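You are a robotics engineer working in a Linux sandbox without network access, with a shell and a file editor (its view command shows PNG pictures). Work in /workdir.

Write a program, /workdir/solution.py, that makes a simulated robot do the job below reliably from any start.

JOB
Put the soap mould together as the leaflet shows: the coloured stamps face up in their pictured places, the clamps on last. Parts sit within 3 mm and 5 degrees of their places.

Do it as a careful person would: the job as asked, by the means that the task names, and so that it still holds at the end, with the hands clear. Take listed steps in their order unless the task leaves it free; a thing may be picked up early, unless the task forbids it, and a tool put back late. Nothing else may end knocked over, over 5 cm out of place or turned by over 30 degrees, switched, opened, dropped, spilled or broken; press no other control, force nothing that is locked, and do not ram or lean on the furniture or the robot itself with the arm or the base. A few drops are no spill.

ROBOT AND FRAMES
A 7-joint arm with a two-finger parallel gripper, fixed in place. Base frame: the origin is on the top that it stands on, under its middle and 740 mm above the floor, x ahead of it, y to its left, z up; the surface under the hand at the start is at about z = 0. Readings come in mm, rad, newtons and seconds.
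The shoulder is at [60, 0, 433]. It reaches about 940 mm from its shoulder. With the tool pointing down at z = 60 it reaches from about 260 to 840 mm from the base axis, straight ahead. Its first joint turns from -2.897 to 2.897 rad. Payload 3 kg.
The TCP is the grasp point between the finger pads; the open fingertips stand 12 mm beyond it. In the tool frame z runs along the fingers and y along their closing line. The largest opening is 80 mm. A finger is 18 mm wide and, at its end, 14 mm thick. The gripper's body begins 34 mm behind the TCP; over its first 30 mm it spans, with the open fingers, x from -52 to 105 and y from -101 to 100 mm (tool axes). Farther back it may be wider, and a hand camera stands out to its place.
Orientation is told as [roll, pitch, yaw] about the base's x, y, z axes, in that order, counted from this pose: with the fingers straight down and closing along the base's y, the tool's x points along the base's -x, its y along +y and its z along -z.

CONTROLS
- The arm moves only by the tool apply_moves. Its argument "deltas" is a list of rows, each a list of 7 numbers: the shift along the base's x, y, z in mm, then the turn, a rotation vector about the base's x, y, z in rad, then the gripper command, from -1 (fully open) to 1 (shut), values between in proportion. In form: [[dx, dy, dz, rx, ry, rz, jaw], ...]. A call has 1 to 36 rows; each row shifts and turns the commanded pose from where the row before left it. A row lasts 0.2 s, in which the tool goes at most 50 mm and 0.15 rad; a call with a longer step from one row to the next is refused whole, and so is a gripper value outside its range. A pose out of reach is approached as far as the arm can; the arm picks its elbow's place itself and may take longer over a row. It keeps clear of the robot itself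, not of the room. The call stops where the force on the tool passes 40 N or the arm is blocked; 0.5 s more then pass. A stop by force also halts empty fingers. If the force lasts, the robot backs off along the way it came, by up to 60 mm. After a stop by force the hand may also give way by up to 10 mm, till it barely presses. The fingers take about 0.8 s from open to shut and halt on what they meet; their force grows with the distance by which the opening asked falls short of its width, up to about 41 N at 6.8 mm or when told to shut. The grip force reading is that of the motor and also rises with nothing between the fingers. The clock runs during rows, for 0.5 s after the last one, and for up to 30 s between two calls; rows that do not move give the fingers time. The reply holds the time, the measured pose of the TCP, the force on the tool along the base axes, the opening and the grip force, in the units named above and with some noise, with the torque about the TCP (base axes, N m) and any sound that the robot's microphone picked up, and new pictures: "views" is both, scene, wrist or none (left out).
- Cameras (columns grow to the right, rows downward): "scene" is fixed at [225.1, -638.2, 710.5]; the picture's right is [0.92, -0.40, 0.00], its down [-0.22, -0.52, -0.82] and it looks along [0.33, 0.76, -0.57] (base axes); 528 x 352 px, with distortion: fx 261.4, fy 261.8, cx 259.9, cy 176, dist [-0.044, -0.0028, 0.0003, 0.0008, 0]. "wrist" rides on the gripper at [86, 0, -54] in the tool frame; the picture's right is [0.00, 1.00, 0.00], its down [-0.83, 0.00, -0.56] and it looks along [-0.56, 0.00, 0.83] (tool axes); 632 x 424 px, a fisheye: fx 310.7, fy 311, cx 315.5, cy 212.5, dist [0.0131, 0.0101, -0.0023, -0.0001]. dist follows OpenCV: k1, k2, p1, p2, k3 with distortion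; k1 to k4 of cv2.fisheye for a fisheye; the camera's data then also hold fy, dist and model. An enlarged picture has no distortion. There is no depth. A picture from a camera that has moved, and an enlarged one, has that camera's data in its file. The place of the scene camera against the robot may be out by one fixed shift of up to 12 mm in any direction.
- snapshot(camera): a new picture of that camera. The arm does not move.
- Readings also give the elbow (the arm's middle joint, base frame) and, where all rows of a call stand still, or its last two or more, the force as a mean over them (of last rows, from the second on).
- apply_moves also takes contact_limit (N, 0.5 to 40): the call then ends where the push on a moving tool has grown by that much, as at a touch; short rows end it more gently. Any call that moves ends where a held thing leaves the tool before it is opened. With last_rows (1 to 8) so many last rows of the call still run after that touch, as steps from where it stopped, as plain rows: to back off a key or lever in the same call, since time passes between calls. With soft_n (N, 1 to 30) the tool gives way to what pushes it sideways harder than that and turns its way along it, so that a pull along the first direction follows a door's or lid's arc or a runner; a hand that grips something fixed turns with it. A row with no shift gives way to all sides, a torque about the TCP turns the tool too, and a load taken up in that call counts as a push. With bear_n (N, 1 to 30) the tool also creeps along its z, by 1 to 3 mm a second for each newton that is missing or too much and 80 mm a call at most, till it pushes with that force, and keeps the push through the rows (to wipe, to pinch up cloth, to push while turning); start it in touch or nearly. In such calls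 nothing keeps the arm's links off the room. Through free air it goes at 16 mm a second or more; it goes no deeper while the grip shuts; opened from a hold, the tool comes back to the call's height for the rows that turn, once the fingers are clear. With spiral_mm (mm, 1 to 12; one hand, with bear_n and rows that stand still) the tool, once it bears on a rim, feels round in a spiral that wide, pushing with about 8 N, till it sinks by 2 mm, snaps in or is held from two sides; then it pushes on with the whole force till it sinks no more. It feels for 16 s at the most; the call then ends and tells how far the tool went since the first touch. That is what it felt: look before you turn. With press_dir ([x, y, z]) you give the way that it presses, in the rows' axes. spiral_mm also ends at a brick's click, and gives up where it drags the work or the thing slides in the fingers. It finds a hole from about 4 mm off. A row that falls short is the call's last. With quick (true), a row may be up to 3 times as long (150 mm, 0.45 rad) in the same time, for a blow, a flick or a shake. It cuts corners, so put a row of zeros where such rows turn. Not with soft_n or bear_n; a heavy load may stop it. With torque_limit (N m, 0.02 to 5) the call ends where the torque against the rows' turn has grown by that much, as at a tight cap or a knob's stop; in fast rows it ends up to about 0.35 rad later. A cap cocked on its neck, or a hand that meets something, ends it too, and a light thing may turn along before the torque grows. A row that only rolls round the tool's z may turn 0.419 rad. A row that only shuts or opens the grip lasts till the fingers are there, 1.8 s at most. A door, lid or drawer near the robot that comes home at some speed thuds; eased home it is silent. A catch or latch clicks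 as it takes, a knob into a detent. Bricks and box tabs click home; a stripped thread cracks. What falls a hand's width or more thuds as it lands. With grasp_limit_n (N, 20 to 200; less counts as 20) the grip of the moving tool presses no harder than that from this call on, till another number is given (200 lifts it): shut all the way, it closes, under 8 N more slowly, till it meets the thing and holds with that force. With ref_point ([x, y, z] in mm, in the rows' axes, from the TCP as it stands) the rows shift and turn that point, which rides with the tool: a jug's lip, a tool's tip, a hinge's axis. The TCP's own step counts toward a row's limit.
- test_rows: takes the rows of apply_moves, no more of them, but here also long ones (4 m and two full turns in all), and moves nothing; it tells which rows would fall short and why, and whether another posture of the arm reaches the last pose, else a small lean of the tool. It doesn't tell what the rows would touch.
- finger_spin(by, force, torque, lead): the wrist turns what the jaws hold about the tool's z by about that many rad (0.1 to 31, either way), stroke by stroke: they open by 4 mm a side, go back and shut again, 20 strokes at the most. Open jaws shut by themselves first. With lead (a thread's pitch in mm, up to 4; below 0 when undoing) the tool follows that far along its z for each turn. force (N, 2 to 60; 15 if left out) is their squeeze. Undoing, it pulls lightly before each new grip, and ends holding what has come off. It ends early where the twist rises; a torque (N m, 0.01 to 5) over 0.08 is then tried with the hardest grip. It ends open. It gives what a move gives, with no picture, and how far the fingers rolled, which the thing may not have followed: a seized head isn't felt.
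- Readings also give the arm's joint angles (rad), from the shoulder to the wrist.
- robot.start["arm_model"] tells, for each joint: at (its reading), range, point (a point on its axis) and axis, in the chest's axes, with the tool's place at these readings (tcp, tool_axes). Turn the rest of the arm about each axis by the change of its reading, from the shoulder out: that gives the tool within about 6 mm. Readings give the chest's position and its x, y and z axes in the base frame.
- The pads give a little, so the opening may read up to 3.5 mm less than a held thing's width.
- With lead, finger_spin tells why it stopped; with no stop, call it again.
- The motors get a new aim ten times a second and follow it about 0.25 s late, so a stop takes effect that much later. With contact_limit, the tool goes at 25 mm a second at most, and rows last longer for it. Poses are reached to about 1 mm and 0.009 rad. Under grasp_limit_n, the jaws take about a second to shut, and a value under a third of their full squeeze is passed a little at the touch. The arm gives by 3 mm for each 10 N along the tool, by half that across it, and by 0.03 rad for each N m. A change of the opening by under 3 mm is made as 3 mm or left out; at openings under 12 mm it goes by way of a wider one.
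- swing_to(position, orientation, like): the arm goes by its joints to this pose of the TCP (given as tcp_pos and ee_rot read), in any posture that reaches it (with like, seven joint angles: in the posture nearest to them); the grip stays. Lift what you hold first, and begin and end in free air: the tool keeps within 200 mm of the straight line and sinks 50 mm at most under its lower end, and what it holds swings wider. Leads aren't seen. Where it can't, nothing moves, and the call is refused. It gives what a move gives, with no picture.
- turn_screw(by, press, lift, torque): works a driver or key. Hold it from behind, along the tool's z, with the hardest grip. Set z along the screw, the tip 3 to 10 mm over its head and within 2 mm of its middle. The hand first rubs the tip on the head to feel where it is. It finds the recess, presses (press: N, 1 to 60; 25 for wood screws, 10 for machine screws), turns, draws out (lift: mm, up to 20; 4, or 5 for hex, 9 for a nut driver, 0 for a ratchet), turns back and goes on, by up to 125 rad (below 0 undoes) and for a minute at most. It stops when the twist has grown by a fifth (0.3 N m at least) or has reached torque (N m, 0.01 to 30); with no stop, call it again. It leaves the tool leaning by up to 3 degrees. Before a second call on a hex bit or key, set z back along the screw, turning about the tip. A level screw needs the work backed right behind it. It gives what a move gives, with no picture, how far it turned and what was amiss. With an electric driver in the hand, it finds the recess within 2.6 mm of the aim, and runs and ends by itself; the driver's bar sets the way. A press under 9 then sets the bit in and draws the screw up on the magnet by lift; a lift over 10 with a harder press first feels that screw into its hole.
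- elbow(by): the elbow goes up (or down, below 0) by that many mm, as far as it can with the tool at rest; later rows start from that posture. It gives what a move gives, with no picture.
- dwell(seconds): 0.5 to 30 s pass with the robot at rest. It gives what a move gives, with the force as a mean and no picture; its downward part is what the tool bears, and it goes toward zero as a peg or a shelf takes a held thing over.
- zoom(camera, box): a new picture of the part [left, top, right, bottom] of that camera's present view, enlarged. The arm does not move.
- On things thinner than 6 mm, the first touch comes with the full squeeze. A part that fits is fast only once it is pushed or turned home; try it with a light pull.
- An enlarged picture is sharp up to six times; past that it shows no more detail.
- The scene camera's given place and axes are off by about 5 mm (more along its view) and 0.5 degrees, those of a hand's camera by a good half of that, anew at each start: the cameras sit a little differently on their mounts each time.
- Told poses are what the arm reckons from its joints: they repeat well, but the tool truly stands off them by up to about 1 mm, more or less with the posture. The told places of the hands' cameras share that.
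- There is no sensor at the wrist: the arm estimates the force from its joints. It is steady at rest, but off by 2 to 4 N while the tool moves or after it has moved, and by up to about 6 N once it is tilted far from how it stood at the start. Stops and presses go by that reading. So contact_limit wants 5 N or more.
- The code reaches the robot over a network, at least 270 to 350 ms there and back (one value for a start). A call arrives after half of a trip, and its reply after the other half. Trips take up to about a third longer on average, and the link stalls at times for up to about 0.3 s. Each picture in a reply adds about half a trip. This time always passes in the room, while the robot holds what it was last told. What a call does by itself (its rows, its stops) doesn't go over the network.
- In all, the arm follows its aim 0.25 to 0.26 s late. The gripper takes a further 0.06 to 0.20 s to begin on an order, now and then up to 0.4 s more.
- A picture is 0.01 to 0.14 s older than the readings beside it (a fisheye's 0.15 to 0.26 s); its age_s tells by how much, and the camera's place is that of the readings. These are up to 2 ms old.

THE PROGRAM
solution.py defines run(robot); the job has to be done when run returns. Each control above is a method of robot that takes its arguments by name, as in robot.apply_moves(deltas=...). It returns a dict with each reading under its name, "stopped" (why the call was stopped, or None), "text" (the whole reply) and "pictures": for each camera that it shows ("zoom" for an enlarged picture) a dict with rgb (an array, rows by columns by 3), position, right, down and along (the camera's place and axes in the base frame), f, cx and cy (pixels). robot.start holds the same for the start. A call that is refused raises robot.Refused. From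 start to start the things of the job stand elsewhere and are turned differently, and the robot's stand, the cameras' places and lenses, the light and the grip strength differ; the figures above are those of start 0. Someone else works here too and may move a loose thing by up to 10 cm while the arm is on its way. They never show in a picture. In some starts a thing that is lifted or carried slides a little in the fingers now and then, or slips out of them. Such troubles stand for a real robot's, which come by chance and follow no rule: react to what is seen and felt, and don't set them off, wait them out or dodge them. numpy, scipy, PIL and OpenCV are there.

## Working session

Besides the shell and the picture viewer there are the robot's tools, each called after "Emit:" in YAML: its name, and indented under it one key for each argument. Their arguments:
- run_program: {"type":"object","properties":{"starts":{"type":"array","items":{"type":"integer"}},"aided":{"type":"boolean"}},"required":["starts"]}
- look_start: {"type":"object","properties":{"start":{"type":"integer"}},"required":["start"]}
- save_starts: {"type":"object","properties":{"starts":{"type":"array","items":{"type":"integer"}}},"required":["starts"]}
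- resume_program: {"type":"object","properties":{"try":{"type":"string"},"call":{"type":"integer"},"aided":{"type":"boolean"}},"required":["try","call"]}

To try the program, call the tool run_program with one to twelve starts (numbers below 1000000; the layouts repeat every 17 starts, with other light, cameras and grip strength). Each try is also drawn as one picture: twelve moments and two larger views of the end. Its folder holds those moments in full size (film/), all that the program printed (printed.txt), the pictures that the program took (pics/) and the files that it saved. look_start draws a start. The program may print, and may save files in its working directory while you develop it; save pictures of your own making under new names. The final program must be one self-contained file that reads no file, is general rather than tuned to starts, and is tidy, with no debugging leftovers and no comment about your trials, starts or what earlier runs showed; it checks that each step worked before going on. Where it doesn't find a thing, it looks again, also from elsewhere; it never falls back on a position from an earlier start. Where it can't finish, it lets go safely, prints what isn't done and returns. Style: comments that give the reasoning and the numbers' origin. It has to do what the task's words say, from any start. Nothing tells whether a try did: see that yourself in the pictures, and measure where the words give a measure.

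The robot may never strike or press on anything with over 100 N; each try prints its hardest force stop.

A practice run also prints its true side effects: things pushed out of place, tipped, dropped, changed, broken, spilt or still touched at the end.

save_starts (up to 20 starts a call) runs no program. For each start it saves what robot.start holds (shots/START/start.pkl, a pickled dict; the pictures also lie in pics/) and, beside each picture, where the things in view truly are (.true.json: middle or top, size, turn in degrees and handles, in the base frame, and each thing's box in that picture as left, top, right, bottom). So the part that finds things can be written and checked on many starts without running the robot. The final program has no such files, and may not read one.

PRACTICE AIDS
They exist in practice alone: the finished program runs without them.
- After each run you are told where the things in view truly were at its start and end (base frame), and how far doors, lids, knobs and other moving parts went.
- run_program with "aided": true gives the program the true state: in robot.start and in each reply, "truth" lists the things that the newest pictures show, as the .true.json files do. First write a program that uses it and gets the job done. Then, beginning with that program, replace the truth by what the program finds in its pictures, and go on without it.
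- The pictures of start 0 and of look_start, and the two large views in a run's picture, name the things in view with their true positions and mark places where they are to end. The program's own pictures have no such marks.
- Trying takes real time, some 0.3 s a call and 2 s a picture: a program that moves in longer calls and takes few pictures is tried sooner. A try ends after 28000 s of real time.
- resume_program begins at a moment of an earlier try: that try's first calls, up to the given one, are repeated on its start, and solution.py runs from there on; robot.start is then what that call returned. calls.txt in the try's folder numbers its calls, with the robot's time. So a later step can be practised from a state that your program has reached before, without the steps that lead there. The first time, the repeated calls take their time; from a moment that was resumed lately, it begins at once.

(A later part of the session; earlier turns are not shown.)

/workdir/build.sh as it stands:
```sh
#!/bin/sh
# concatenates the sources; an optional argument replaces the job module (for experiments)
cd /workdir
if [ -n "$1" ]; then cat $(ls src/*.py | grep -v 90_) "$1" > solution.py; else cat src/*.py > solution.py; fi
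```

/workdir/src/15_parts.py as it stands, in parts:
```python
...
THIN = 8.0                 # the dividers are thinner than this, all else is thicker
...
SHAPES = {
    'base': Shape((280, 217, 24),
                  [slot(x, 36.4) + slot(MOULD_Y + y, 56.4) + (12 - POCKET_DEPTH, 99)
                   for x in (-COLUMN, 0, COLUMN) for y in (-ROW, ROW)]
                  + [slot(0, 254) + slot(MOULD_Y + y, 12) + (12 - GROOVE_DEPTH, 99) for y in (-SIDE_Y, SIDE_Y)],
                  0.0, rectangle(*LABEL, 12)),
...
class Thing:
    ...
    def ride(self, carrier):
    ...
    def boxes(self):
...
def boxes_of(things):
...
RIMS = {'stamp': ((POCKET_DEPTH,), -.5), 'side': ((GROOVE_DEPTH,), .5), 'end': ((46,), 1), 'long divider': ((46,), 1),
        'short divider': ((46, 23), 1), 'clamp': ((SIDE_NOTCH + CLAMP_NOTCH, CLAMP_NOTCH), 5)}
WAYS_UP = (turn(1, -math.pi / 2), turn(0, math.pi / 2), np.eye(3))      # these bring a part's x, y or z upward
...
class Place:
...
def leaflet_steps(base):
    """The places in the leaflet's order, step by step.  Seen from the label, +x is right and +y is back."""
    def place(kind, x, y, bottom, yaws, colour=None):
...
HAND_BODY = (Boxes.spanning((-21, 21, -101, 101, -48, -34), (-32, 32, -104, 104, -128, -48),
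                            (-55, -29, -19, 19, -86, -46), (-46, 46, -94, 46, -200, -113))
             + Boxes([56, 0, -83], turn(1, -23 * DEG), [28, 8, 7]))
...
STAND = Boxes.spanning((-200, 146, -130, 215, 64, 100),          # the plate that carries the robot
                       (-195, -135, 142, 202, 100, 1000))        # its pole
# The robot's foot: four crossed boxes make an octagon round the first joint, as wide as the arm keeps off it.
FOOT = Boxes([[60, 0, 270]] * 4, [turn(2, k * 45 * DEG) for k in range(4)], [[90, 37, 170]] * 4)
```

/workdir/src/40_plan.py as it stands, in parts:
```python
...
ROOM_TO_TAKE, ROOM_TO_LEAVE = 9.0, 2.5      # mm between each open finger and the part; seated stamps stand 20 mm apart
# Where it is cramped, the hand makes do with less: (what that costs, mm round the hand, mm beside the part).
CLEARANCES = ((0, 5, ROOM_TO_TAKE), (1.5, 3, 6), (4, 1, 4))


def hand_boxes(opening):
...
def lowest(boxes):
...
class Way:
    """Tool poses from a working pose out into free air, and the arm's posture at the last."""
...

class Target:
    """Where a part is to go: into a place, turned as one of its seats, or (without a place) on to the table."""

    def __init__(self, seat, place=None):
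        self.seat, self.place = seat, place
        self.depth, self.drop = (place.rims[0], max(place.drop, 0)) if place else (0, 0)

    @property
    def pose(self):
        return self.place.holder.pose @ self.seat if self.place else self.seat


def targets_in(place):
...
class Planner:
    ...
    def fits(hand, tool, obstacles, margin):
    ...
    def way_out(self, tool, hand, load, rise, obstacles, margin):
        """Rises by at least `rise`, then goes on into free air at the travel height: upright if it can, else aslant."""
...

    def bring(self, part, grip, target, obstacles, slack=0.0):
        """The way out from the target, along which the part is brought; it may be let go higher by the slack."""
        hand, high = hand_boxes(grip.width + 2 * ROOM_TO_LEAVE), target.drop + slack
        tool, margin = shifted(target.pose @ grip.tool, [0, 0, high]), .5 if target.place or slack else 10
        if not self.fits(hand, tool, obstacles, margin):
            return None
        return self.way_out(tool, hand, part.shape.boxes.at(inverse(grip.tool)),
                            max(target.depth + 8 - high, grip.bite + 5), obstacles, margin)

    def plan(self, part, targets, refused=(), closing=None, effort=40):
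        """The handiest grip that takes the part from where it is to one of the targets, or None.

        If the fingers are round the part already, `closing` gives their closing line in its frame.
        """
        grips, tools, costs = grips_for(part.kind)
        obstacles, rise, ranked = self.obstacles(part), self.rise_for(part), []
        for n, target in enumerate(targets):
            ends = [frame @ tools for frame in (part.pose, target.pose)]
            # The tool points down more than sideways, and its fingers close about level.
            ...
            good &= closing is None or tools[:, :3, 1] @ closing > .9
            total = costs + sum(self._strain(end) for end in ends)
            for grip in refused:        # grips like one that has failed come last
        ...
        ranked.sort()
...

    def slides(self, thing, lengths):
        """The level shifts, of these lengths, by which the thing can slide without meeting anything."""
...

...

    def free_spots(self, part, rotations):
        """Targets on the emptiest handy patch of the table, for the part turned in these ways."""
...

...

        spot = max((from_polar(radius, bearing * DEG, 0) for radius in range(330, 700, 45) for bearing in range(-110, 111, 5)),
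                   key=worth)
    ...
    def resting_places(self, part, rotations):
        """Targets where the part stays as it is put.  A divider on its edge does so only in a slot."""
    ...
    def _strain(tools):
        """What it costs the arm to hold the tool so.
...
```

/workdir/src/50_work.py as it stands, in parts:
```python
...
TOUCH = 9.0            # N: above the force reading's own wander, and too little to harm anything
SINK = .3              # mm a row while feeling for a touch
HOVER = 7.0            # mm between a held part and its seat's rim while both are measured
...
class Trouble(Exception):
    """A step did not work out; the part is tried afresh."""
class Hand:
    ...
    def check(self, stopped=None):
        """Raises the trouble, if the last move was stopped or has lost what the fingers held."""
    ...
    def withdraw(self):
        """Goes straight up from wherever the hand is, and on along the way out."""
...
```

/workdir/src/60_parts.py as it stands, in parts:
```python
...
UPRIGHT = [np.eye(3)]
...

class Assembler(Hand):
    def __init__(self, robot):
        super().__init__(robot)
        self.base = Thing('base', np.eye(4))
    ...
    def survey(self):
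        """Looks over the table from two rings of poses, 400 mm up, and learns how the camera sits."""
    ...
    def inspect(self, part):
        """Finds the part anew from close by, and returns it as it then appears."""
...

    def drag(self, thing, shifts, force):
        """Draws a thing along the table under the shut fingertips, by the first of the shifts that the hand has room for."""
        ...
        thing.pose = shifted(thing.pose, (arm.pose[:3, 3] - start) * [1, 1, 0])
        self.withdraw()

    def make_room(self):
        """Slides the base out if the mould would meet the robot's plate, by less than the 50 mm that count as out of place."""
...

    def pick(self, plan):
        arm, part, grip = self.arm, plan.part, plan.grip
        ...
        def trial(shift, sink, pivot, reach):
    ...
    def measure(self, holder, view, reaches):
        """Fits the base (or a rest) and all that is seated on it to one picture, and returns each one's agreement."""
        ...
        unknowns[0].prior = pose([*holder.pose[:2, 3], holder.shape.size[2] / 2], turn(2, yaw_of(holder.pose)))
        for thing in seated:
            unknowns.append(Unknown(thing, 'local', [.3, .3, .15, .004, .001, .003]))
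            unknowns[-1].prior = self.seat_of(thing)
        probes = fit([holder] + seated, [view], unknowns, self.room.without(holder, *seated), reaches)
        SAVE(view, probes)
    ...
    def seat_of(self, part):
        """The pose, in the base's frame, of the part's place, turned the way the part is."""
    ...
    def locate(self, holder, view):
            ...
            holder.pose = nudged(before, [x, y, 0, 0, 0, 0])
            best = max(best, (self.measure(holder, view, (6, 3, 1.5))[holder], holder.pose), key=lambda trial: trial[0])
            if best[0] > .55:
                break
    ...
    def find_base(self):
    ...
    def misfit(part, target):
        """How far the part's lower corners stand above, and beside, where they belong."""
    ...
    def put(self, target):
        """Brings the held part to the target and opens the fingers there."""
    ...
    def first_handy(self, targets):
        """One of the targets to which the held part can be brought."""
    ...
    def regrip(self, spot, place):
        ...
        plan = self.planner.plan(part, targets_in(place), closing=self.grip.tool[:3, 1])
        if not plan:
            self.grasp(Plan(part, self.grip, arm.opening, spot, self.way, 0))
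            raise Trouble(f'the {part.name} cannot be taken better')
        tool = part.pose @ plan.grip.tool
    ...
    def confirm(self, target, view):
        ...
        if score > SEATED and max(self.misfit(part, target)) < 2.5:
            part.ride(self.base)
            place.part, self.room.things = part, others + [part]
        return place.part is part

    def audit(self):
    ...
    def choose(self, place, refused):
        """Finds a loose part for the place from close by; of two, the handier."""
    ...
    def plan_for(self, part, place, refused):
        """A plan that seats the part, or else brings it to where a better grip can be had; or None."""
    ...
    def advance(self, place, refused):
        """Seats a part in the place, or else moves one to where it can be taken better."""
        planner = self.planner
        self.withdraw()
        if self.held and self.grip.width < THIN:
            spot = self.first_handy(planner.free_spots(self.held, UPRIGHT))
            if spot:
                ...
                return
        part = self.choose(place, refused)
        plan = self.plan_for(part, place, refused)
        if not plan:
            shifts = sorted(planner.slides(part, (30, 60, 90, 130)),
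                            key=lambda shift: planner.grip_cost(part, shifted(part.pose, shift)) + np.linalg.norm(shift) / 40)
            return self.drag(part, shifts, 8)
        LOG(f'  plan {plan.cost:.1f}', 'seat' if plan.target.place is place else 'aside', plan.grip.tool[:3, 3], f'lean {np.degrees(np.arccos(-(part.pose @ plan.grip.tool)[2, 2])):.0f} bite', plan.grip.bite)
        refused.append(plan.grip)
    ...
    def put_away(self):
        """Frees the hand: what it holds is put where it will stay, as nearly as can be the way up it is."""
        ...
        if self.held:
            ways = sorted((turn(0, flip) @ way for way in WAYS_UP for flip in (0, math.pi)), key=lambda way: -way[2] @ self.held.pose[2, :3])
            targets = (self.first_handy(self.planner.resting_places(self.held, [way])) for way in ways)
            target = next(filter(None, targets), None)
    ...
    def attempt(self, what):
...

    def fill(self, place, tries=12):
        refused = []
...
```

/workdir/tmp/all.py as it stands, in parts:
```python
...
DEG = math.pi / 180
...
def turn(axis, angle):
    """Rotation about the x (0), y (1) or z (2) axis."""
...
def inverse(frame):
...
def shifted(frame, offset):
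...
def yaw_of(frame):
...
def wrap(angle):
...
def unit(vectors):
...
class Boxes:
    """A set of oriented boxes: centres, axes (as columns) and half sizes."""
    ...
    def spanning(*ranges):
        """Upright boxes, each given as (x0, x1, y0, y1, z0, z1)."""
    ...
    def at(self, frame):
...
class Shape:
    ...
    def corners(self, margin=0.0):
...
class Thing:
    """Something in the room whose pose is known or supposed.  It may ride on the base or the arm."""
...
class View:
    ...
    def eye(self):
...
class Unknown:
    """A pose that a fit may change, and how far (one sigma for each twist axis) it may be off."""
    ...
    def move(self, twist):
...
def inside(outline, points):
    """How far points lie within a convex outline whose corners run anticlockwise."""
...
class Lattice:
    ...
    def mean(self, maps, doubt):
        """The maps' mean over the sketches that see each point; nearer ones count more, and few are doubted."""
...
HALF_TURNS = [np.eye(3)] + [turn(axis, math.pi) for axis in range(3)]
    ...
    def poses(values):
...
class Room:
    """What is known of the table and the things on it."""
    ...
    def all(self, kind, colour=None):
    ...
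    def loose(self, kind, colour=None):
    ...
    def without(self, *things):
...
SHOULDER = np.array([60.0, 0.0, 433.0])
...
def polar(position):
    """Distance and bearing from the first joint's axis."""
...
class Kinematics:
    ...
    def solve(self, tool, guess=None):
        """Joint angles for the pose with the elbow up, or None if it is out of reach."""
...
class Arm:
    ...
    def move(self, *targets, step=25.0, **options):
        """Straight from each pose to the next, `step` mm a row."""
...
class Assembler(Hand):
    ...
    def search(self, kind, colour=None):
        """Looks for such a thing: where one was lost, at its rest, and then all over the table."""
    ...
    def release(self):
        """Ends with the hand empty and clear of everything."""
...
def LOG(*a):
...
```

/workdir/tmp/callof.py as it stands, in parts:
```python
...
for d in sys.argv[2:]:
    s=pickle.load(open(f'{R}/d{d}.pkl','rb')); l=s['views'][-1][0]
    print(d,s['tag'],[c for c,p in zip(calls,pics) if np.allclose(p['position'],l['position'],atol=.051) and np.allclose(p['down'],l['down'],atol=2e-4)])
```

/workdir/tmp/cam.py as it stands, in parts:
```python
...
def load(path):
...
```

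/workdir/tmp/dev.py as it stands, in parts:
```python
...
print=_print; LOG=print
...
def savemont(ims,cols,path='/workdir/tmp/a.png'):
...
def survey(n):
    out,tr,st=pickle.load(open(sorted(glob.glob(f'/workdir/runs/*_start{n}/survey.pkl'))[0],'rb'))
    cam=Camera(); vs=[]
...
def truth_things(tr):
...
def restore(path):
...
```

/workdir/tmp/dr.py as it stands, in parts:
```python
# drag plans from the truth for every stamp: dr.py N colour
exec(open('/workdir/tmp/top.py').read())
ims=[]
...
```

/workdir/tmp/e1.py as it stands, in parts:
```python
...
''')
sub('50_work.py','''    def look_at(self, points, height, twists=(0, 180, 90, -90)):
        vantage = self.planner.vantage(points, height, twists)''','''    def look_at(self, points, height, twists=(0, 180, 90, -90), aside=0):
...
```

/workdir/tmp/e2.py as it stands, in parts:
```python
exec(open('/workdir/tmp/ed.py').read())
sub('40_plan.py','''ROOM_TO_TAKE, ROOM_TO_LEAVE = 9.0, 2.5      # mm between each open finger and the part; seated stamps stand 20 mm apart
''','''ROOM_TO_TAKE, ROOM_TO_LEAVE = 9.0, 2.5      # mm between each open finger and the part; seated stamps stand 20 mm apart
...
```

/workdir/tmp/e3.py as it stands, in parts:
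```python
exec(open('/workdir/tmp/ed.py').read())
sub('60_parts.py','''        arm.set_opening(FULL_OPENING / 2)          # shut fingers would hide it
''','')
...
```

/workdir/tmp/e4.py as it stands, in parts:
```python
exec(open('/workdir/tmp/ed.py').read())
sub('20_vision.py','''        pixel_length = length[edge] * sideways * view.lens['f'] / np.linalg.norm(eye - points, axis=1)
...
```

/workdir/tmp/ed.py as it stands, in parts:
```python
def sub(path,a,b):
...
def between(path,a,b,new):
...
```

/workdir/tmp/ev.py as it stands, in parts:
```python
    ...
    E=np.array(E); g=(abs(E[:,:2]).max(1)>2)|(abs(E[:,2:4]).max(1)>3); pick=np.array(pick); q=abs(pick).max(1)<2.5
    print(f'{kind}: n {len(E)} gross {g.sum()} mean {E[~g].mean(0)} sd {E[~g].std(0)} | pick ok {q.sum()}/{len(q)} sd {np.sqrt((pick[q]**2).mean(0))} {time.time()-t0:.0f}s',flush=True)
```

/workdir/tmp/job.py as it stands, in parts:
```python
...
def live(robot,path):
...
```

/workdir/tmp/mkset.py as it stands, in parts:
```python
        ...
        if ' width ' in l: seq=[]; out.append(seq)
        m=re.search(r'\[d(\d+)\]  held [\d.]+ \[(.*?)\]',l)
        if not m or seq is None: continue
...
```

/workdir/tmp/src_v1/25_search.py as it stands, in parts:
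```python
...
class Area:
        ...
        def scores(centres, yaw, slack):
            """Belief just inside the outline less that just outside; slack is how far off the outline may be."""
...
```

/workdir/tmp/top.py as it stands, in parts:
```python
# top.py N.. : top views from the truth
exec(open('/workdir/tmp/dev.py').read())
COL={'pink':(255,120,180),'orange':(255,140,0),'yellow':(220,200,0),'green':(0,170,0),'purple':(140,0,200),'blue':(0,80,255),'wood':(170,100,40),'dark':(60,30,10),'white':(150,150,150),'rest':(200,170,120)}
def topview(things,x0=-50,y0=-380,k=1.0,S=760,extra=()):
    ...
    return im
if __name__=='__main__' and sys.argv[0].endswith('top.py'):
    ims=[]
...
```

View /workdir/tmp/a.png

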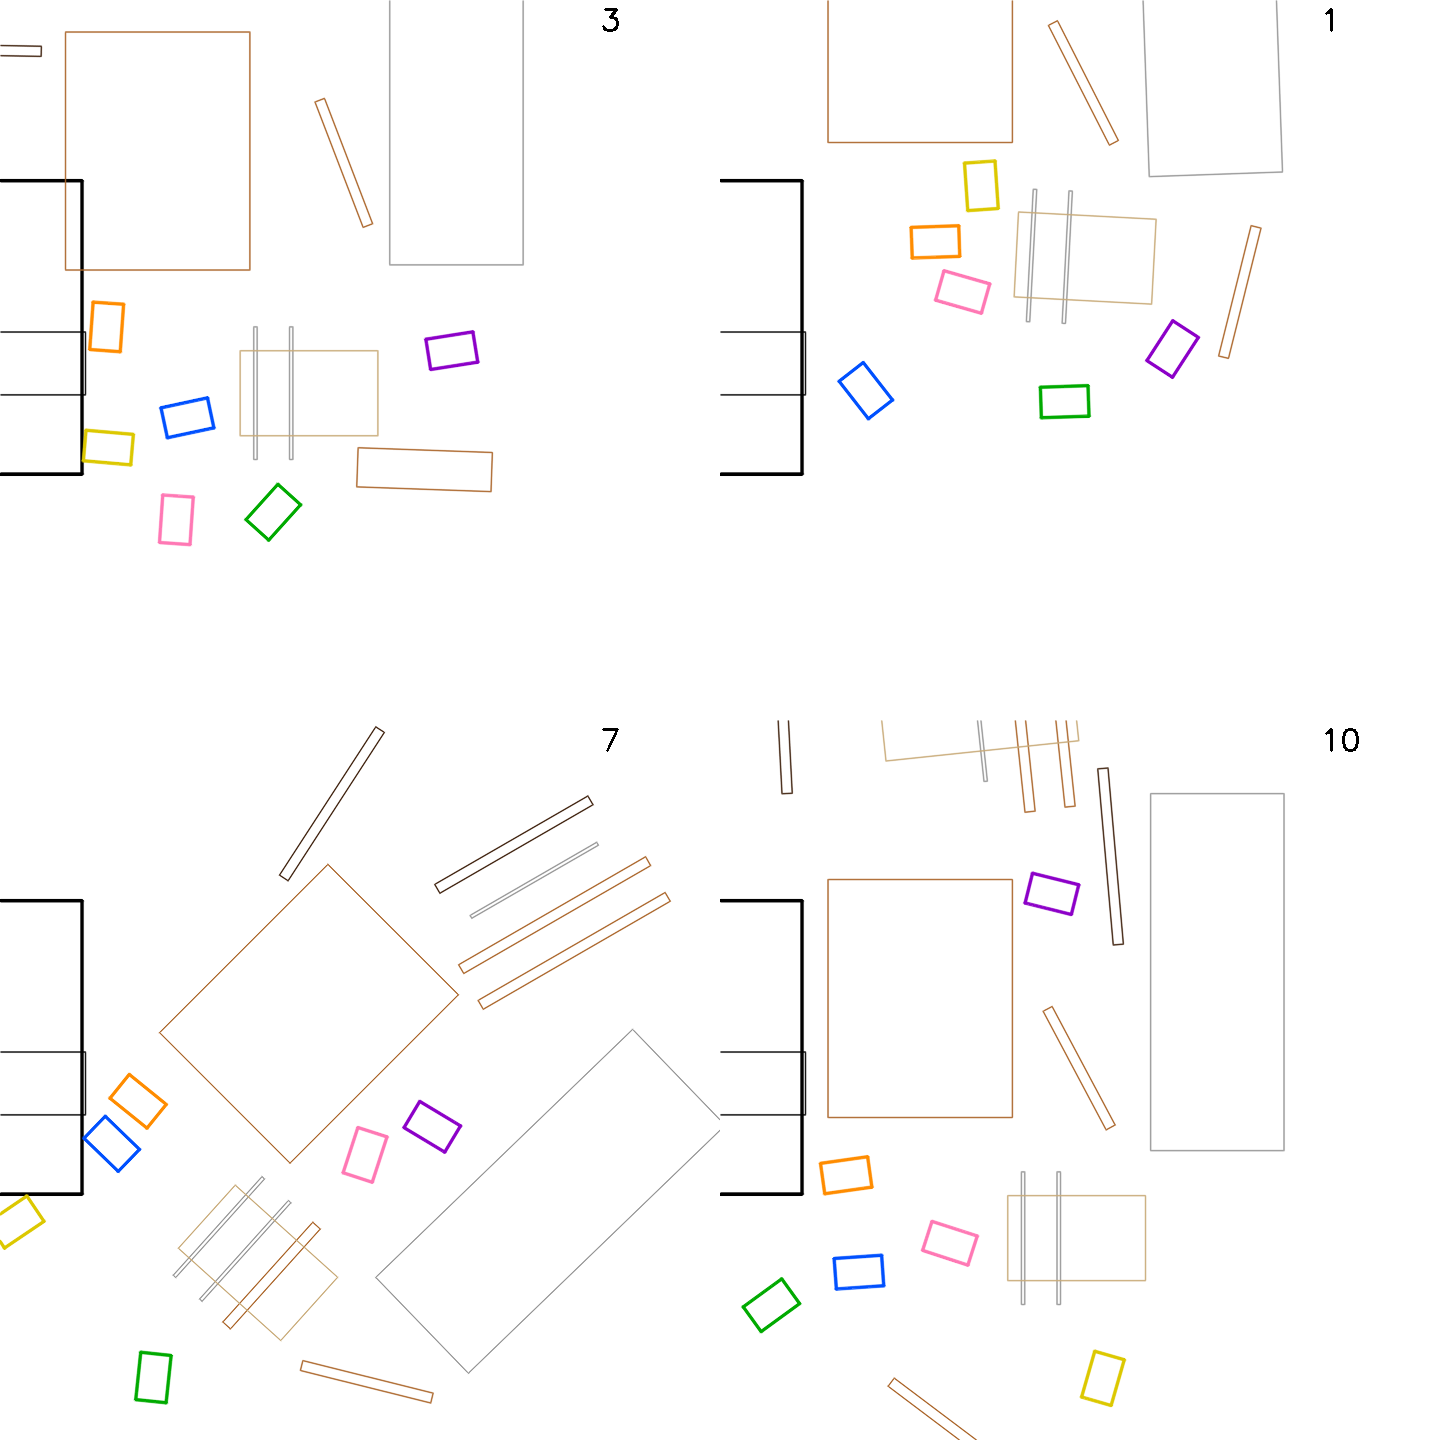

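```bash
cd /workdir && cp -r src tmp/src_v4 && cat > tmp/e.py <<'EOF'
exec(open('/workdir/tmp/ed.py').read())
between('40_plan.py','class Target:','    @property\n    def pose(self):\n        return self.place.holder','''class Target:
    """Where a part is to go: into a place, turned as one of its seats, or (without a place) on to the table.

    A plank that serves as a blade goes on from there by the level shifts of a stroke.
    """

    def __init__(self, seat, place=None, stroke=(), cost=0.0):
        self.seat, self.place, self.stroke, self.cost = seat, place, stroke, cost
        self.depth, self.drop = (place.rims[0], max(place.drop, 0)) if place else (0, 0)

''')
between('40_plan.py','    def bring(self, part, grip','    def plan(self','''    def bring(self, part, grip, target, obstacles, slack=0.0):
        """The way out from the target, along which the part is brought; it may be let go higher by the slack."""
        hand, high = hand_boxes(grip.width + 2 * ROOM_TO_LEAVE), target.drop + slack
        tool, margin = shifted(target.pose @ grip.tool, [0, 0, high]), .5 if target.place or slack else 10
        stops = [shifted(tool, shift) for shift in target.stroke]
        steps = [step for a, b in zip([tool] + stops, stops) for step in between(a, b, 25)]
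        if (not all(self.fits(hand, step, obstacles, margin) for step in stops + [tool] + steps)
                or any(self.model.solve(stop) is None for stop in stops)):
            return None
        return self.way_out(tool, hand, part.shape.boxes.at(inverse(grip.tool)),
                            max(target.depth + 8 - high, grip.bite + 5), obstacles, margin)

''')
sub('40_plan.py',"total = costs + sum(self._strain(end) for end in ends)","total = costs + target.cost + sum(self._strain(end) for end in ends)")
between('40_plan.py','    def slides(self','    def free_spots','''    def slides(self, thing, lengths, step):
        """The level shifts, of these lengths and `step` apart from the thing's own axes, by which it can slide without meeting anything."""
        obstacles = self.obstacles(thing)
        least = min(thing.hull.gap(obstacles, 9), 8) - .5
        for bearing in yaw_of(thing.pose) + np.arange(0, 360, step) * DEG:
            for length in range(5, max(lengths) + 1, 5):
                shift = turn(2, bearing) @ [length, 0, 0]
                moved = thing.hull.at(pose(shift))
                if moved.gap(obstacles, 9) < least or inside(self.room.outline, moved.centre[0]) < 60:
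                    break
                if length in lengths:
                    yield shift

    def strokes(self, blade, thing, shifts):
        """Targets from which a plank on its edge can slide in behind the thing, and push it by one of the (cost, shift)."""
        obstacles, hull, size, targets = self.obstacles(blade, thing), blade.shape.hull, blade.shape.size, []
        upright = turn(0, math.pi * (blade.pose[2, 2] < 0))
        for (cost, shift), side, share in itertools.product(shifts, (1, -1), (0, .5, 1)):
            ahead = unit(shift)
            along = side * np.cross(ahead, [0, 0, 1])
            behind = (thing.shape.corners() @ thing.pose[:3, :3].T @ ahead).max() + size[1] / 2 + BLADE_GAP
            # The thing stays 30 mm from the blade's tip, so that it does not roll off round it.
            middle = thing.pose[:3, 3] - behind * ahead + share * (size[0] / 2 - 30) * along
            start = pose([*middle[:2], size[2] / 2 + BLADE_HEIGHT], turn(2, math.atan2(along[1], along[0])) @ upright)
            entries = (shifted(start, out * along) for out in range(0, 260, 20))
            entry = next((entry for entry in entries if hull.at(shifted(entry, [0, 0, 50])).gap(STAND + FOOT) > 12), None)
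            end = shifted(start, shift + BLADE_GAP * ahead)
            if entry is not None and all(hull.at(step).gap(obstacles, 6) > 5
                                         for step in [entry] + between(entry, start, 60) + between(start, end, 15)):
                stroke = [stop[:3, 3] - entry[:3, 3] for stop in (start, end)]
                targets += [Target(entry @ pose(rotation=half), stroke=stroke, cost=cost) for half in HALF_TURNS[::3]]
        return targets

    def openness(self, thing, shift):
        """How much room the hand would have round the thing: it wants 90 mm from the robot's plate and 30 from the rest."""
        moved = thing.hull.at(pose(shift))
        return (moved.at(pose((0, 0, 300))).gap(PLATE_SHADOW, 90) + moved.gap(boxes_of(self.room.without(thing)), 30))

''')
sub('40_plan.py',"CLEARANCES = ((0, 5, ROOM_TO_TAKE), (1.5, 3, 6), (4, 1, 4))\n","CLEARANCES = ((0, 5, ROOM_TO_TAKE), (1.5, 3, 6), (4, 1, 4))\nBLADE_GAP, BLADE_HEIGHT = 8.0, 3.0          # mm that a blade keeps from a thing while it slides in, and from the table\n")
sub('40_plan.py',"moved.at(pose((0, 0, 300))).gap(PLATE_SHADOW, 90) + moved.gap(boxes_of(self.room.without(thing)), 30))","moved.gap(UNDER_PLATE, 70) + moved.gap(boxes_of(self.room.without(thing)), 30))")
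sub('40_plan.py',"return (moved.gap(UNDER_PLATE, 70) + moved.gap(boxes_of(self.room.without(thing)), 30))","return moved.gap(UNDER_PLATE, 70) + moved.gap(boxes_of(self.room.without(thing)), 30)")
sub('40_plan.py',"it wants 90 mm from","it wants 70 mm from")
sub('15_parts.py',"# The robot's foot:","UNDER_PLATE = Boxes.spanning((-200, 146, -130, 215, -999, 999))\n# The robot's foot:")
sub('40_plan.py',"hull.at(shifted(entry, [0, 0, 50])).gap(STAND + FOOT) > 12","hull.at(entry).gap(UNDER_PLATE) > 16")

between('60_parts.py','    def drag(self','    def pick(self','''    def borrow(self, part, targets_for):
        """Takes up a part before its turn, if it can be brought to one of its targets.  Returns the plan, or None."""
        plan = self.planner.plan(part, targets_for(part))
        if plan:
            part = self.inspect(part)
            plan = self.planner.plan(part, targets_for(part))
        if plan:
            LOG('  borrow', part.name, f'{plan.cost:.1f}', plan.grip.tool[:3, 3], plan.target.pose[:3, 3], *plan.target.stroke)
            self.pick(plan)
        return plan

    def sweep(self, thing, shifts):
        """Pushes a thing by one of the (cost, shift), with a plank for a blade: that reaches under the robot's plate.

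        Returns whether there was room to do so.
        """
        planks = [part for kind in ('end', 'clamp', 'side') for part in self.room.loose(kind) if abs(part.pose[2, 2]) > .98]
        plans = (self.borrow(plank, lambda blade: self.planner.strokes(blade, thing, shifts)) for plank in planks)
        target = next((plan.target for plan in plans if plan), None)
        if not target:
            return False
        self.bring(target)
        way, entry = self.way, target.pose @ inverse(self.held.local)
        start, end = (shifted(entry, shift) for shift in target.stroke)
        # The hand leaves by the way that it came, from wherever it may be stopped.
        for stop, back in ((entry, []), (start, [entry]), (end, [start, entry])):
            self.way = Way([entry] * 2 + back + way.poses[1:], way.joints)
            stopped = self.arm.move(stop, step=5, contact_limit=PUSH)
            LOG('  stroke', self.arm.pose[:3, 3], self.arm.force, stopped)
            self.check(stopped)
        push = target.stroke[1] - target.stroke[0]
        thing.pose = shifted(thing.pose, push - BLADE_GAP * unit(push))
        self.put_away()
        return True

    def clear_round(self, thing):
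        """Moves away the nearest loose part that can be moved."""
        parts = [part for part in self.room.without(thing) if part.kind in RIMS and not part.carrier
                 and part.shape.size[1] > THIN and part.hull.gap(thing.hull, 200) < 200]
        for part in sorted(parts, key=lambda part: part.hull.gap(thing.hull, 200)):
            plan = self.borrow(part, lambda part: self.planner.free_spots(part, [ways_up(part)[0]], thing.pose[:3, 3]))
            if plan:
                return self.put(plan.target)
        raise Trouble(f'the {thing.name} cannot be reached')

    def unblock(self, part):
        """Makes room for the hand round a part that it cannot take where it lies."""
        planner = self.planner
        now = planner.openness(part, np.zeros(3))
        gains = [(planner.openness(part, shift) - now, shift) for shift in planner.slides(part, (30, 60, 90, 120, 150), 15)]
        shifts = [(np.linalg.norm(shift) / 60 - gain / 8, shift) for gain, shift in gains if gain > 15]
        if part.kind != 'stamp' or lowest(part.hull) > 3 or not self.sweep(part, shifts):
            self.clear_round(part)

    def make_room(self):
        """Slides the base out if the mould would meet the robot's plate, by less than the 50 mm that count as out of place."""
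        def gap(shift):
            return min(SHAPES[place.kind].hull.at(shifted(base.pose @ place.seats[0], shift)).gap(UNDER_PLATE) for place in self.places)

        base, home = self.base, self.base.pose
        for _ in range(5):
            if gap(np.zeros(3)) > 3:
                return
            with self.attempt('making room'):
                self.put_away()
                shifts = [(-gap(shift) / 3, shift) for shift in self.planner.slides(base, range(10, 41, 10), 90)
                          if gap(shift) > 5 and np.linalg.norm(base.pose[:3, 3] + shift - home[:3, 3]) < 42]
                if not self.sweep(base, shifts):
                    self.clear_round(base)
            self.find_base()

''')
between('60_parts.py','''        if not plan:
            shifts = sorted(planner.slides''','''        LOG(f'  plan {plan.cost''','''        if not plan:
            return self.unblock(part)
''')
sub('60_parts.py','''            ways = sorted((turn(0, flip) @ way for way in WAYS_UP for flip in (0, math.pi)), key=lambda way: -way[2] @ self.held.pose[2, :3])
            targets = (self.first_handy(self.planner.resting_places(self.held, [way])) for way in ways)''','''            targets = (self.first_handy(self.planner.resting_places(self.held, [way])) for way in ways_up(self.held))''')
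sub('60_parts.py','''

class Assembler(Hand):''','''

def ways_up(part):
    """The six level ways that a part may lie, the most like its present one first."""
    return sorted((turn(0, flip) @ way for way in WAYS_UP for flip in (0, math.pi)), key=lambda way: -way[2] @ part.pose[2, :3])


class Assembler(Hand):''')
sub('50_work.py',"SINK = .3 ","PUSH = 20.0            # N: twice what the base weighs\nSINK = .3 ")
between('40_plan.py','    def free_spots','        spot = max((from','''    def free_spots(self, part, rotations, shun=SHOULDER):
        """Targets on the emptiest handy patch of the table, away from a point to shun, for the part turned in these ways."""
        obstacles = self.obstacles(part)
        need = max(part.shape.size[0] / 2 + 30, 125)

        def worth(spot):
            gap = min(Boxes([*spot[:2], 40], np.eye(3), [1, 1, 60]).gap(obstacles, need), inside(self.room.outline, spot),
                      np.linalg.norm(spot[:2] - shun[:2]) - 200)
            return gap - abs(polar(spot)[0] - 480) / 20 - np.linalg.norm(spot[:2] - part.pose[:2, 3]) / 100

''')
# locate by all that is seated
sub('60_parts.py','''        for thing in seated:
            unknowns.append(Unknown(thing, 'local', [.3, .3, .15, .004, .001, .003]))
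            unknowns[-1].prior = self.seat_of(thing)
''','''        for thing in seated:
            thing.local = self.seat_of(thing)
            unknowns.append(Unknown(thing, 'local', [.3, .3, .15, .004, .001, .003]))
''')
sub('60_parts.py','''            best = max(best, (self.measure(holder, view, (6, 3, 1.5))[holder], holder.pose), key=lambda trial: trial[0])
''','''            scores = [score for score in self.measure(holder, view, (6, 3, 1.5)).values() if score] or [0]
            best = max(best, ((scores[0] + np.mean(scores)) / 2, holder.pose), key=lambda trial: trial[0])
''')
sub('60_parts.py','''        part = self.choose(place, refused)
''','''        part = self.choose(place, refused)
        target = min(targets_in(place), key=lambda target: self.misfit(part, target)[1])
        if max(self.misfit(part, target)) < 2.5:
            return self.count_in(part, place)
''')
sub('60_parts.py','''            part.ride(self.base)
            place.part, self.room.things = part, others + [part]
        return place.part is part
''','''            self.room.things = others + [part]
            self.count_in(part, place)
        return place.part is part

    def count_in(self, part, place):
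        part.ride(self.base)
        place.part = part
''')
sub('60_parts.py','def fill(self, place, tries=12)','def fill(self, place, tries=16)')
sub('60_parts.py','''        planner = self.planner
        self.withdraw()
        if self.held and self.grip.width < THIN:
            spot = self.first_handy(planner.free_spots''','''        self.withdraw()
        if self.held and self.grip.width < THIN:
            spot = self.first_handy(self.planner.free_spots''')
EOF
python tmp/e.py && cat > tmp/mc.py <<'EOF'
# mc.py seed n : moved stamps; which recovery applies
exec(open('/workdir/tmp/dev.py').read())
exec(open('/workdir/tmp/top.py').read().split("COL=")[1].split("if __name__")[0].join(["COL=",""]))
import types
rng=np.random.default_rng(int(sys.argv[1])); LOG=lambda *a:None
a0,_=restore('runs/034_start120/d37'); ims=[]; tally={}
class Done(Exception): pass
for it in range(int(sys.argv[2])):
    n=17+rng.integers(17); tr=pickle.load(open(sorted(glob.glob(f'/workdir/runs/*_start{n}/survey.pkl'))[0],'rb'))[1]
    a=a0; T=a.room.things=truth_things(tr); a.base=a.room.all('base')[0]; a.places=[p for s in leaflet_steps(a.base) for p in s]; a.room.walls=Boxes(); a.room.outline=Room().outline
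    if n==20: a.base.pose=shifted(a.base.pose,[35,0,0])
    k=rng.integers(6); pl=a.places[k]
    if not a.room.all('stamp',pl.colour): continue
    for p in a.places[:k]:
        for s in a.room.all('stamp',p.colour): s.pose=a.base.pose@p.seats[0]; a.count_in(s,p)
    s=a.room.all('stamp',pl.colour)[0]; P=s.pose
    for _ in range(50):
        s.pose=shifted(P,turn(2,rng.uniform(0,7))@[rng.uniform(40,100),0,0])
        if s.hull.gap(boxes_of(a.room.without(s)),9)>3: break
    t0=time.time(); hist=[]; extra=[]
    if s.hull.gap(UNDER_PLATE,90)>80 and s.hull.gap(boxes_of(a.room.without(s)),40)>30: tally['easy']=tally.get('easy',0)+1; continue
    a.inspect=lambda p:p
    def pick(plan): a.plan=plan; raise Done
    a.pick=pick; first=s.pose[:2,3].round()
    for step in range(6):
        if a.plan_for(s,pl,[]): hist.append('ok'); break
        try: a.unblock(s)
        except Done:
            p=a.plan; tg=p.target; b=p.part
            if len(tg.stroke):
                hist.append('sweep:'+b.kind); push=tg.stroke[1]-tg.stroke[0]; extra+=[(s.hull,(255,0,0))]+[(b.shape.hull.at(shifted(tg.pose,o)),(255,0,0)) for o in [np.zeros(3)]+tg.stroke]+[(HAND_BODY[1:2].at(shifted(tg.pose@p.grip.tool,tg.stroke[0])),(0,200,200))]
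                s.pose=shifted(s.pose,push-BLADE_GAP*unit(push)); b.pose=a.planner.free_spots(b,UPRIGHT)[0].pose
            else: hist.append('clear:'+b.kind); b.pose=tg.pose
        except Trouble: hist.append('FAIL'); break
    key=' '.join(h.split(':')[0] for h in hist); tally[key]=tally.get(key,0)+1
    if hist!=['ok']:
        print(n%17,pl.colour,first,hist,f'{time.time()-t0:.0f}s',flush=True)
        im=topview(T,0,-380,.6,450,extra); cv2.putText(im,f'{n%17} {key}',(5,20),0,.6,(0,0,0),1); ims.append(im); savemont(ims[-9:],3,f'/workdir/tmp/mc{sys.argv[1]}.png')
print(tally)
EOF
(OMP_NUM_THREADS=1 timeout 560 python tmp/mc.py 1 90 > tmp/mc1.txt 2>&1 &); OMP_NUM_THREADS=1 timeout 560 python tmp/mc.py 2 90 > tmp/mc2.txt 2>&1; tail -20 tmp/mc1.txt tmp/mc2.txt
```

```text
tail: option used in invalid context -- 2
```

```bash
cd /workdir; tail -n 20 tmp/mc1.txt; tail -n 20 tmp/mc2.txt
```

```text
15 orange [141. -64.] ['sweep:end', 'ok'] 11s
5 purple [191. -30.] ['sweep:end', 'ok'] 2s
6 orange [113. 180.] ['sweep:end', 'clear:stamp', 'clear:stamp', 'clear:stamp', 'FAIL'] 9s
5 purple [210. -20.] ['clear:stamp', 'FAIL'] 3s
3 orange [114.  27.] ['sweep:clamp', 'sweep:side', 'ok'] 47s
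0 orange [207.  34.] ['clear:stamp', 'clear:stamp', 'FAIL'] 6s
8 yellow [ 206. -270.] ['clear:stamp', 'ok'] 1s
14 blue [430. 331.] ['clear:side', 'ok'] 2s
3 orange [138.  70.] ['clear:stamp', 'clear:stamp', 'FAIL'] 10s
15 orange [151.  -4.] ['sweep:end', 'ok'] 39s
11 purple [215.  22.] ['FAIL'] 2s
12 blue [198.  83.] ['sweep:end', 'ok'] 3s
{'easy': 31, 'ok': 52, 'clear clear FAIL': 2, 'clear ok': 2, 'sweep ok': 2, 'FAIL': 1}
```

```bash
cd /workdir && python -c "
import cv2,numpy as np
a=cv2.imread('tmp/mc1.png');b=cv2.imread('tmp/mc2.png');print(a.shape,b.shape);cv2.imwrite('tmp/a.png',np.vstack([a,b])[:1350+450])"
```

```text
(900, 1350, 3) (1350, 1350, 3)
```

View /workdir/tmp/a.png

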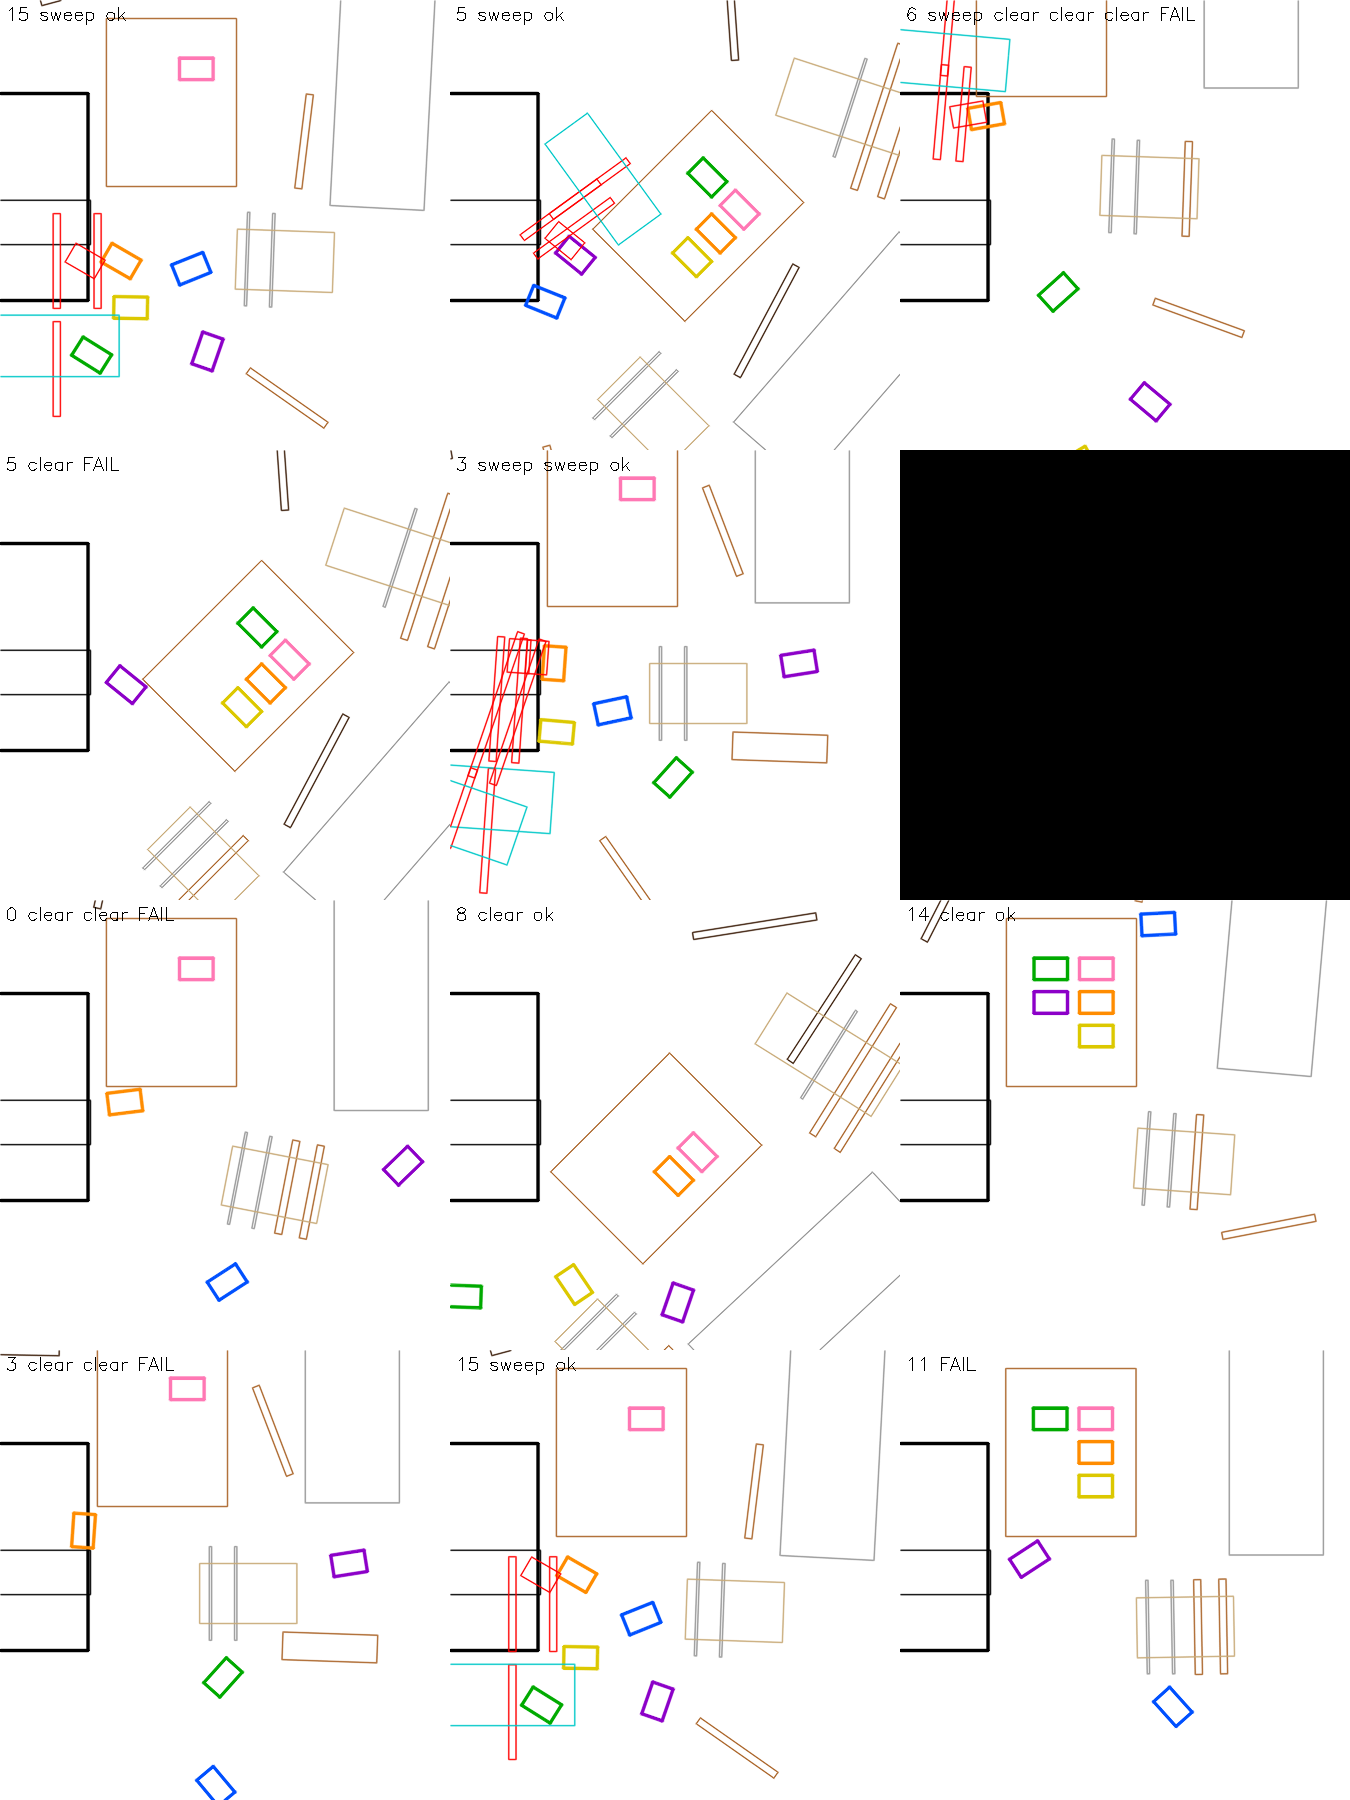

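```bash
cd /workdir && cat > tmp/mv.py <<'EOF'
exec(open('/workdir/tmp/dev.py').read())
import re
for f in sorted(glob.glob('runs/0[2-9]*/log.txt')):
    L=open(f).read()
    for m in re.finditer(r"the (\w+) stamp is not under the hand",L):
        col=m.group(1); d0=re.findall(r'\[d(\d+)\]',L[:m.start()])[-1]
        n=re.search(r'inspect.*?\[d(\d+)\]\s+near',L[m.end():],re.S)
        if not n: continue
        try:
            S=[pickle.load(open(f.replace('log.txt',f'd{d}.pkl'),'rb')) for d in (d0,n.group(1))]
            T=[[Thing(k,p,c) for k,c,p,_ in s['things']] for s in S]; a,b=([t for t in x if t.colour==col][0] for x in T)
        except Exception as e: continue
        g=min((b.hull.gap(t.hull,200),t.name) for t in T[1] if t is not b); dd=b.pose[:2,3]-a.pose[:2,3]
        if np.linalg.norm(dd)>5: print(f[5:17],col,a.pose[:2,3].round(),b.pose[:2,3].round(),f'{np.linalg.norm(dd):.0f} turn {np.degrees(wrap(2*(yaw_of(b.pose)-yaw_of(a.pose)))/2):.0f} gap {g[0]:.0f}',g[1])
EOF
python tmp/mv.py
```

```text
021_start74/ blue [ 497. -158.] [ 499. -247.] 89 turn 2 gap 200 end
022_start85/ green [ 218. -341.] [ 255. -403.] 73 turn 2 gap 130 blue stamp
023_start104 purple [ 259. -367.] [ 205. -309.] 79 turn -1 gap 52 short divider
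024_start113 purple [266. -24.] [182. -25.] 85 turn -1 gap 55 base
034_start119 yellow [331. -26.] [240. -33.] 92 turn 4 gap 65 base
034_start121 purple [ 260. -366.] [ 331. -436.] 100 turn -1 gap 59 end
034_start123 blue [199.  96.] [175.  50.] 52 turn -1 gap 155 short rest
034_start124 purple [ 141. -458.] [ 143. -526.] 68 turn 0 gap 178 short divider
```

```bash
cd /workdir; sed -i 's/,9)>3: break/,40)>35: break/; s/rng.uniform(40,100)/rng.uniform(50,100)/; s/s.hull.gap(UNDER_PLATE,90)>80 and s.hull.gap(boxes_of(a.room.without(s)),40)>30/s.hull.gap(UNDER_PLATE,90)>50 or s.hull.gap(boxes_of(a.room.without(s)),40)<30/' tmp/mc.py && (OMP_NUM_THREADS=1 timeout 560 python tmp/mc.py 1 200 > tmp/mc1.txt 2>&1 &); OMP_NUM_THREADS=1 timeout 560 python tmp/mc.py 2 200 > tmp/mc2.txt 2>&1; sleep 10; tail -n 30 tmp/mc1.txt; tail -n 30 tmp/mc2.txt
```

```text
15 orange [133. -68.] ['sweep:end', 'ok'] 12s
16 orange [137.  23.] ['sweep:end', 'ok'] 43s
1 blue [160. -11.] ['sweep:end', 'ok'] 50s
15 orange [124. -94.] ['sweep:end', 'ok'] 3s
3 orange [103.  19.] ['sweep:clamp', 'sweep:side', 'ok'] 50s
3 orange [108.  26.] ['sweep:clamp', 'ok'] 27s
3 yellow [139. -30.] ['sweep:end', 'ok'] 9s
12 blue [142.  51.] ['sweep:end', 'ok'] 64s
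12 blue [149.  83.] ['sweep:end', 'ok'] 34s
5 purple [123. -30.] ['sweep:end', 'sweep:end', 'sweep:end', 'ok'] 62s
5 purple [148. -21.] ['sweep:end', 'sweep:end', 'ok'] 18s
12 blue [170. 107.] ['sweep:end', 'ok'] 10s
2 orange [161.  38.] ['sweep:end', 'clear:stamp', 'sweep:end', 'ok'] 38s
15 orange [ 87. -57.] ['sweep:end', 'ok'] 8s
15 orange [149.  -2.] ['sweep:end', 'ok'] 42s
7 yellow [  63. -105.] ['sweep:end', 'ok'] 18s
15 orange [131. -90.] ['clear:stamp', 'sweep:end', 'ok'] 9s
3 orange [116.   9.] ['sweep:clamp', 'sweep:side', 'ok'] 47s
5 purple [149.   9.] ['sweep:end', 'sweep:end', 'sweep:end', 'ok'] 62s
6 orange [130.  96.] ['sweep:side', 'ok'] 62s
4 green [121. 191.] ['sweep:end', 'ok'] 3s
6 orange [124. 118.] ['sweep:end', 'clear:stamp', 'sweep:end', 'ok'] 74s
12 blue [156.  23.] ['sweep:end', 'ok'] 39s
12 blue [154.  82.] ['sweep:end', 'ok'] 40s
15 orange [136. -79.] ['sweep:end', 'ok'] 3s
15 green [ 101. -136.] ['sweep:end', 'ok'] 4s
12 blue [167. -27.] ['sweep:end', 'ok'] 8s
7 orange [127.  12.] ['clear:stamp', 'sweep:end', 'sweep:end', 'sweep:end', 'ok'] 101s
```

```bash
cd /workdir; python tmp/callof.py 034_start120 38 40 | cut -c1-100; cat tmp/live.py > tmp/job.py; cat >> tmp/job.py <<'EOF'
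def run(robot):
    a=live(robot,'034_start120/d38')
    for pl in a.places[5:7]: a.fill(pl)
    a.release()
EOF
./build.sh tmp/job.py
```

```text
38 near ['201']
40 examine ['212']
```

Emit:
resume_program:
  try: "034_start120"
  call: 201
  aided: true

```text
start 120: the program ran to its end; ended at 1235 s after 282 calls; force stops 0; side effects: none; picture: runs/035_start120/film.png
truly, at the start (base frame, mm): pink soap stamp middle [335.0, 84.0, 6.0], turned 74.0 degrees; orange soap stamp middle [303.0, 143.0, 6.0], turned -88.0 degrees; yellow soap stamp middle [357.0, 209.0, 6.0], turned -176.0 degrees; green soap stamp middle [455.0, -45.0, 6.0], turned 92.0 degrees; purple soap stamp middle [582.0, 17.0, 6.0], turned 147.0 degrees; blue soap stamp middle [221.0, -32.0, 6.0], turned 38.0 degrees; dark mould clamp middle [102.0, 721.0, 14.0], turned -113.0 degrees; dark mould clamp middle [324.0, 717.0, 20.0], turned -83.0 degrees; long divider middle [371.0, 724.0, 29.0], turned -83.0 degrees; mould side middle [419.0, 730.0, 33.0], turned -83.0 degrees; mould side middle [467.0, 736.0, 33.0], turned 97.0 degrees; short divider middle [416.0, 127.0, 29.0], turned -93.0 degrees; short divider middle [458.0, 125.0, 29.0], turned -93.0 degrees; mould end middle [477.0, 330.0, 23.0], turned 117.0 degrees; mould end middle [661.0, 84.0, 23.0], turned -104.0 degrees; slotted rest middle [479.0, 124.0, 10.0], turned -93.0 degrees
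truly, at the end (base frame, mm): pink soap stamp middle [326.0, 455.0, 26.0], turned -90.0 degrees; orange soap stamp middle [326.0, 400.0, 26.0], turned 90.0 degrees; yellow soap stamp middle [326.0, 344.0, 26.0], turned -91.0 degrees; green soap stamp middle [250.0, 455.0, 26.0], turned -90.0 degrees; purple soap stamp middle [250.0, 400.0, 26.0], turned -90.0 degrees; blue soap stamp middle [250.0, 344.0, 26.0], turned 90.0 degrees; dark mould clamp middle [102.0, 721.0, 14.0], turned -113.0 degrees; dark mould clamp middle [324.0, 717.0, 20.0], turned -83.0 degrees; long divider middle [371.0, 724.0, 29.0], turned -83.0 degrees; mould side middle [419.0, 730.0, 33.0], turned -83.0 degrees; mould side middle [368.0, 399.0, 43.0], turned 90.0 degrees; short divider middle [416.0, 127.0, 29.0], turned -93.0 degrees; short divider middle [458.0, 125.0, 29.0], turned -93.0 degrees; mould end middle [496.0, -159.0, 33.0], turned 161.0 degrees; mould end middle [444.0, -223.0, 6.0], turned -98.0 degrees; soap mould base middle [285.0, 400.0, 12.0], turned -90.0 degrees
blue stamp: the blue stamp is not where it was
blue stamp: the end slipped out
blue stamp: the arm fell short
blue stamp: the arm fell short
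blue stamp: the arm fell short
blue stamp: the arm fell short
blue stamp: the arm fell short
blue stamp: the arm fell short
blue stamp: the end slipped out
blue stamp: the blue stamp is not where it was
blue stamp: the blue stamp slipped out
side: the side is not where it was
```

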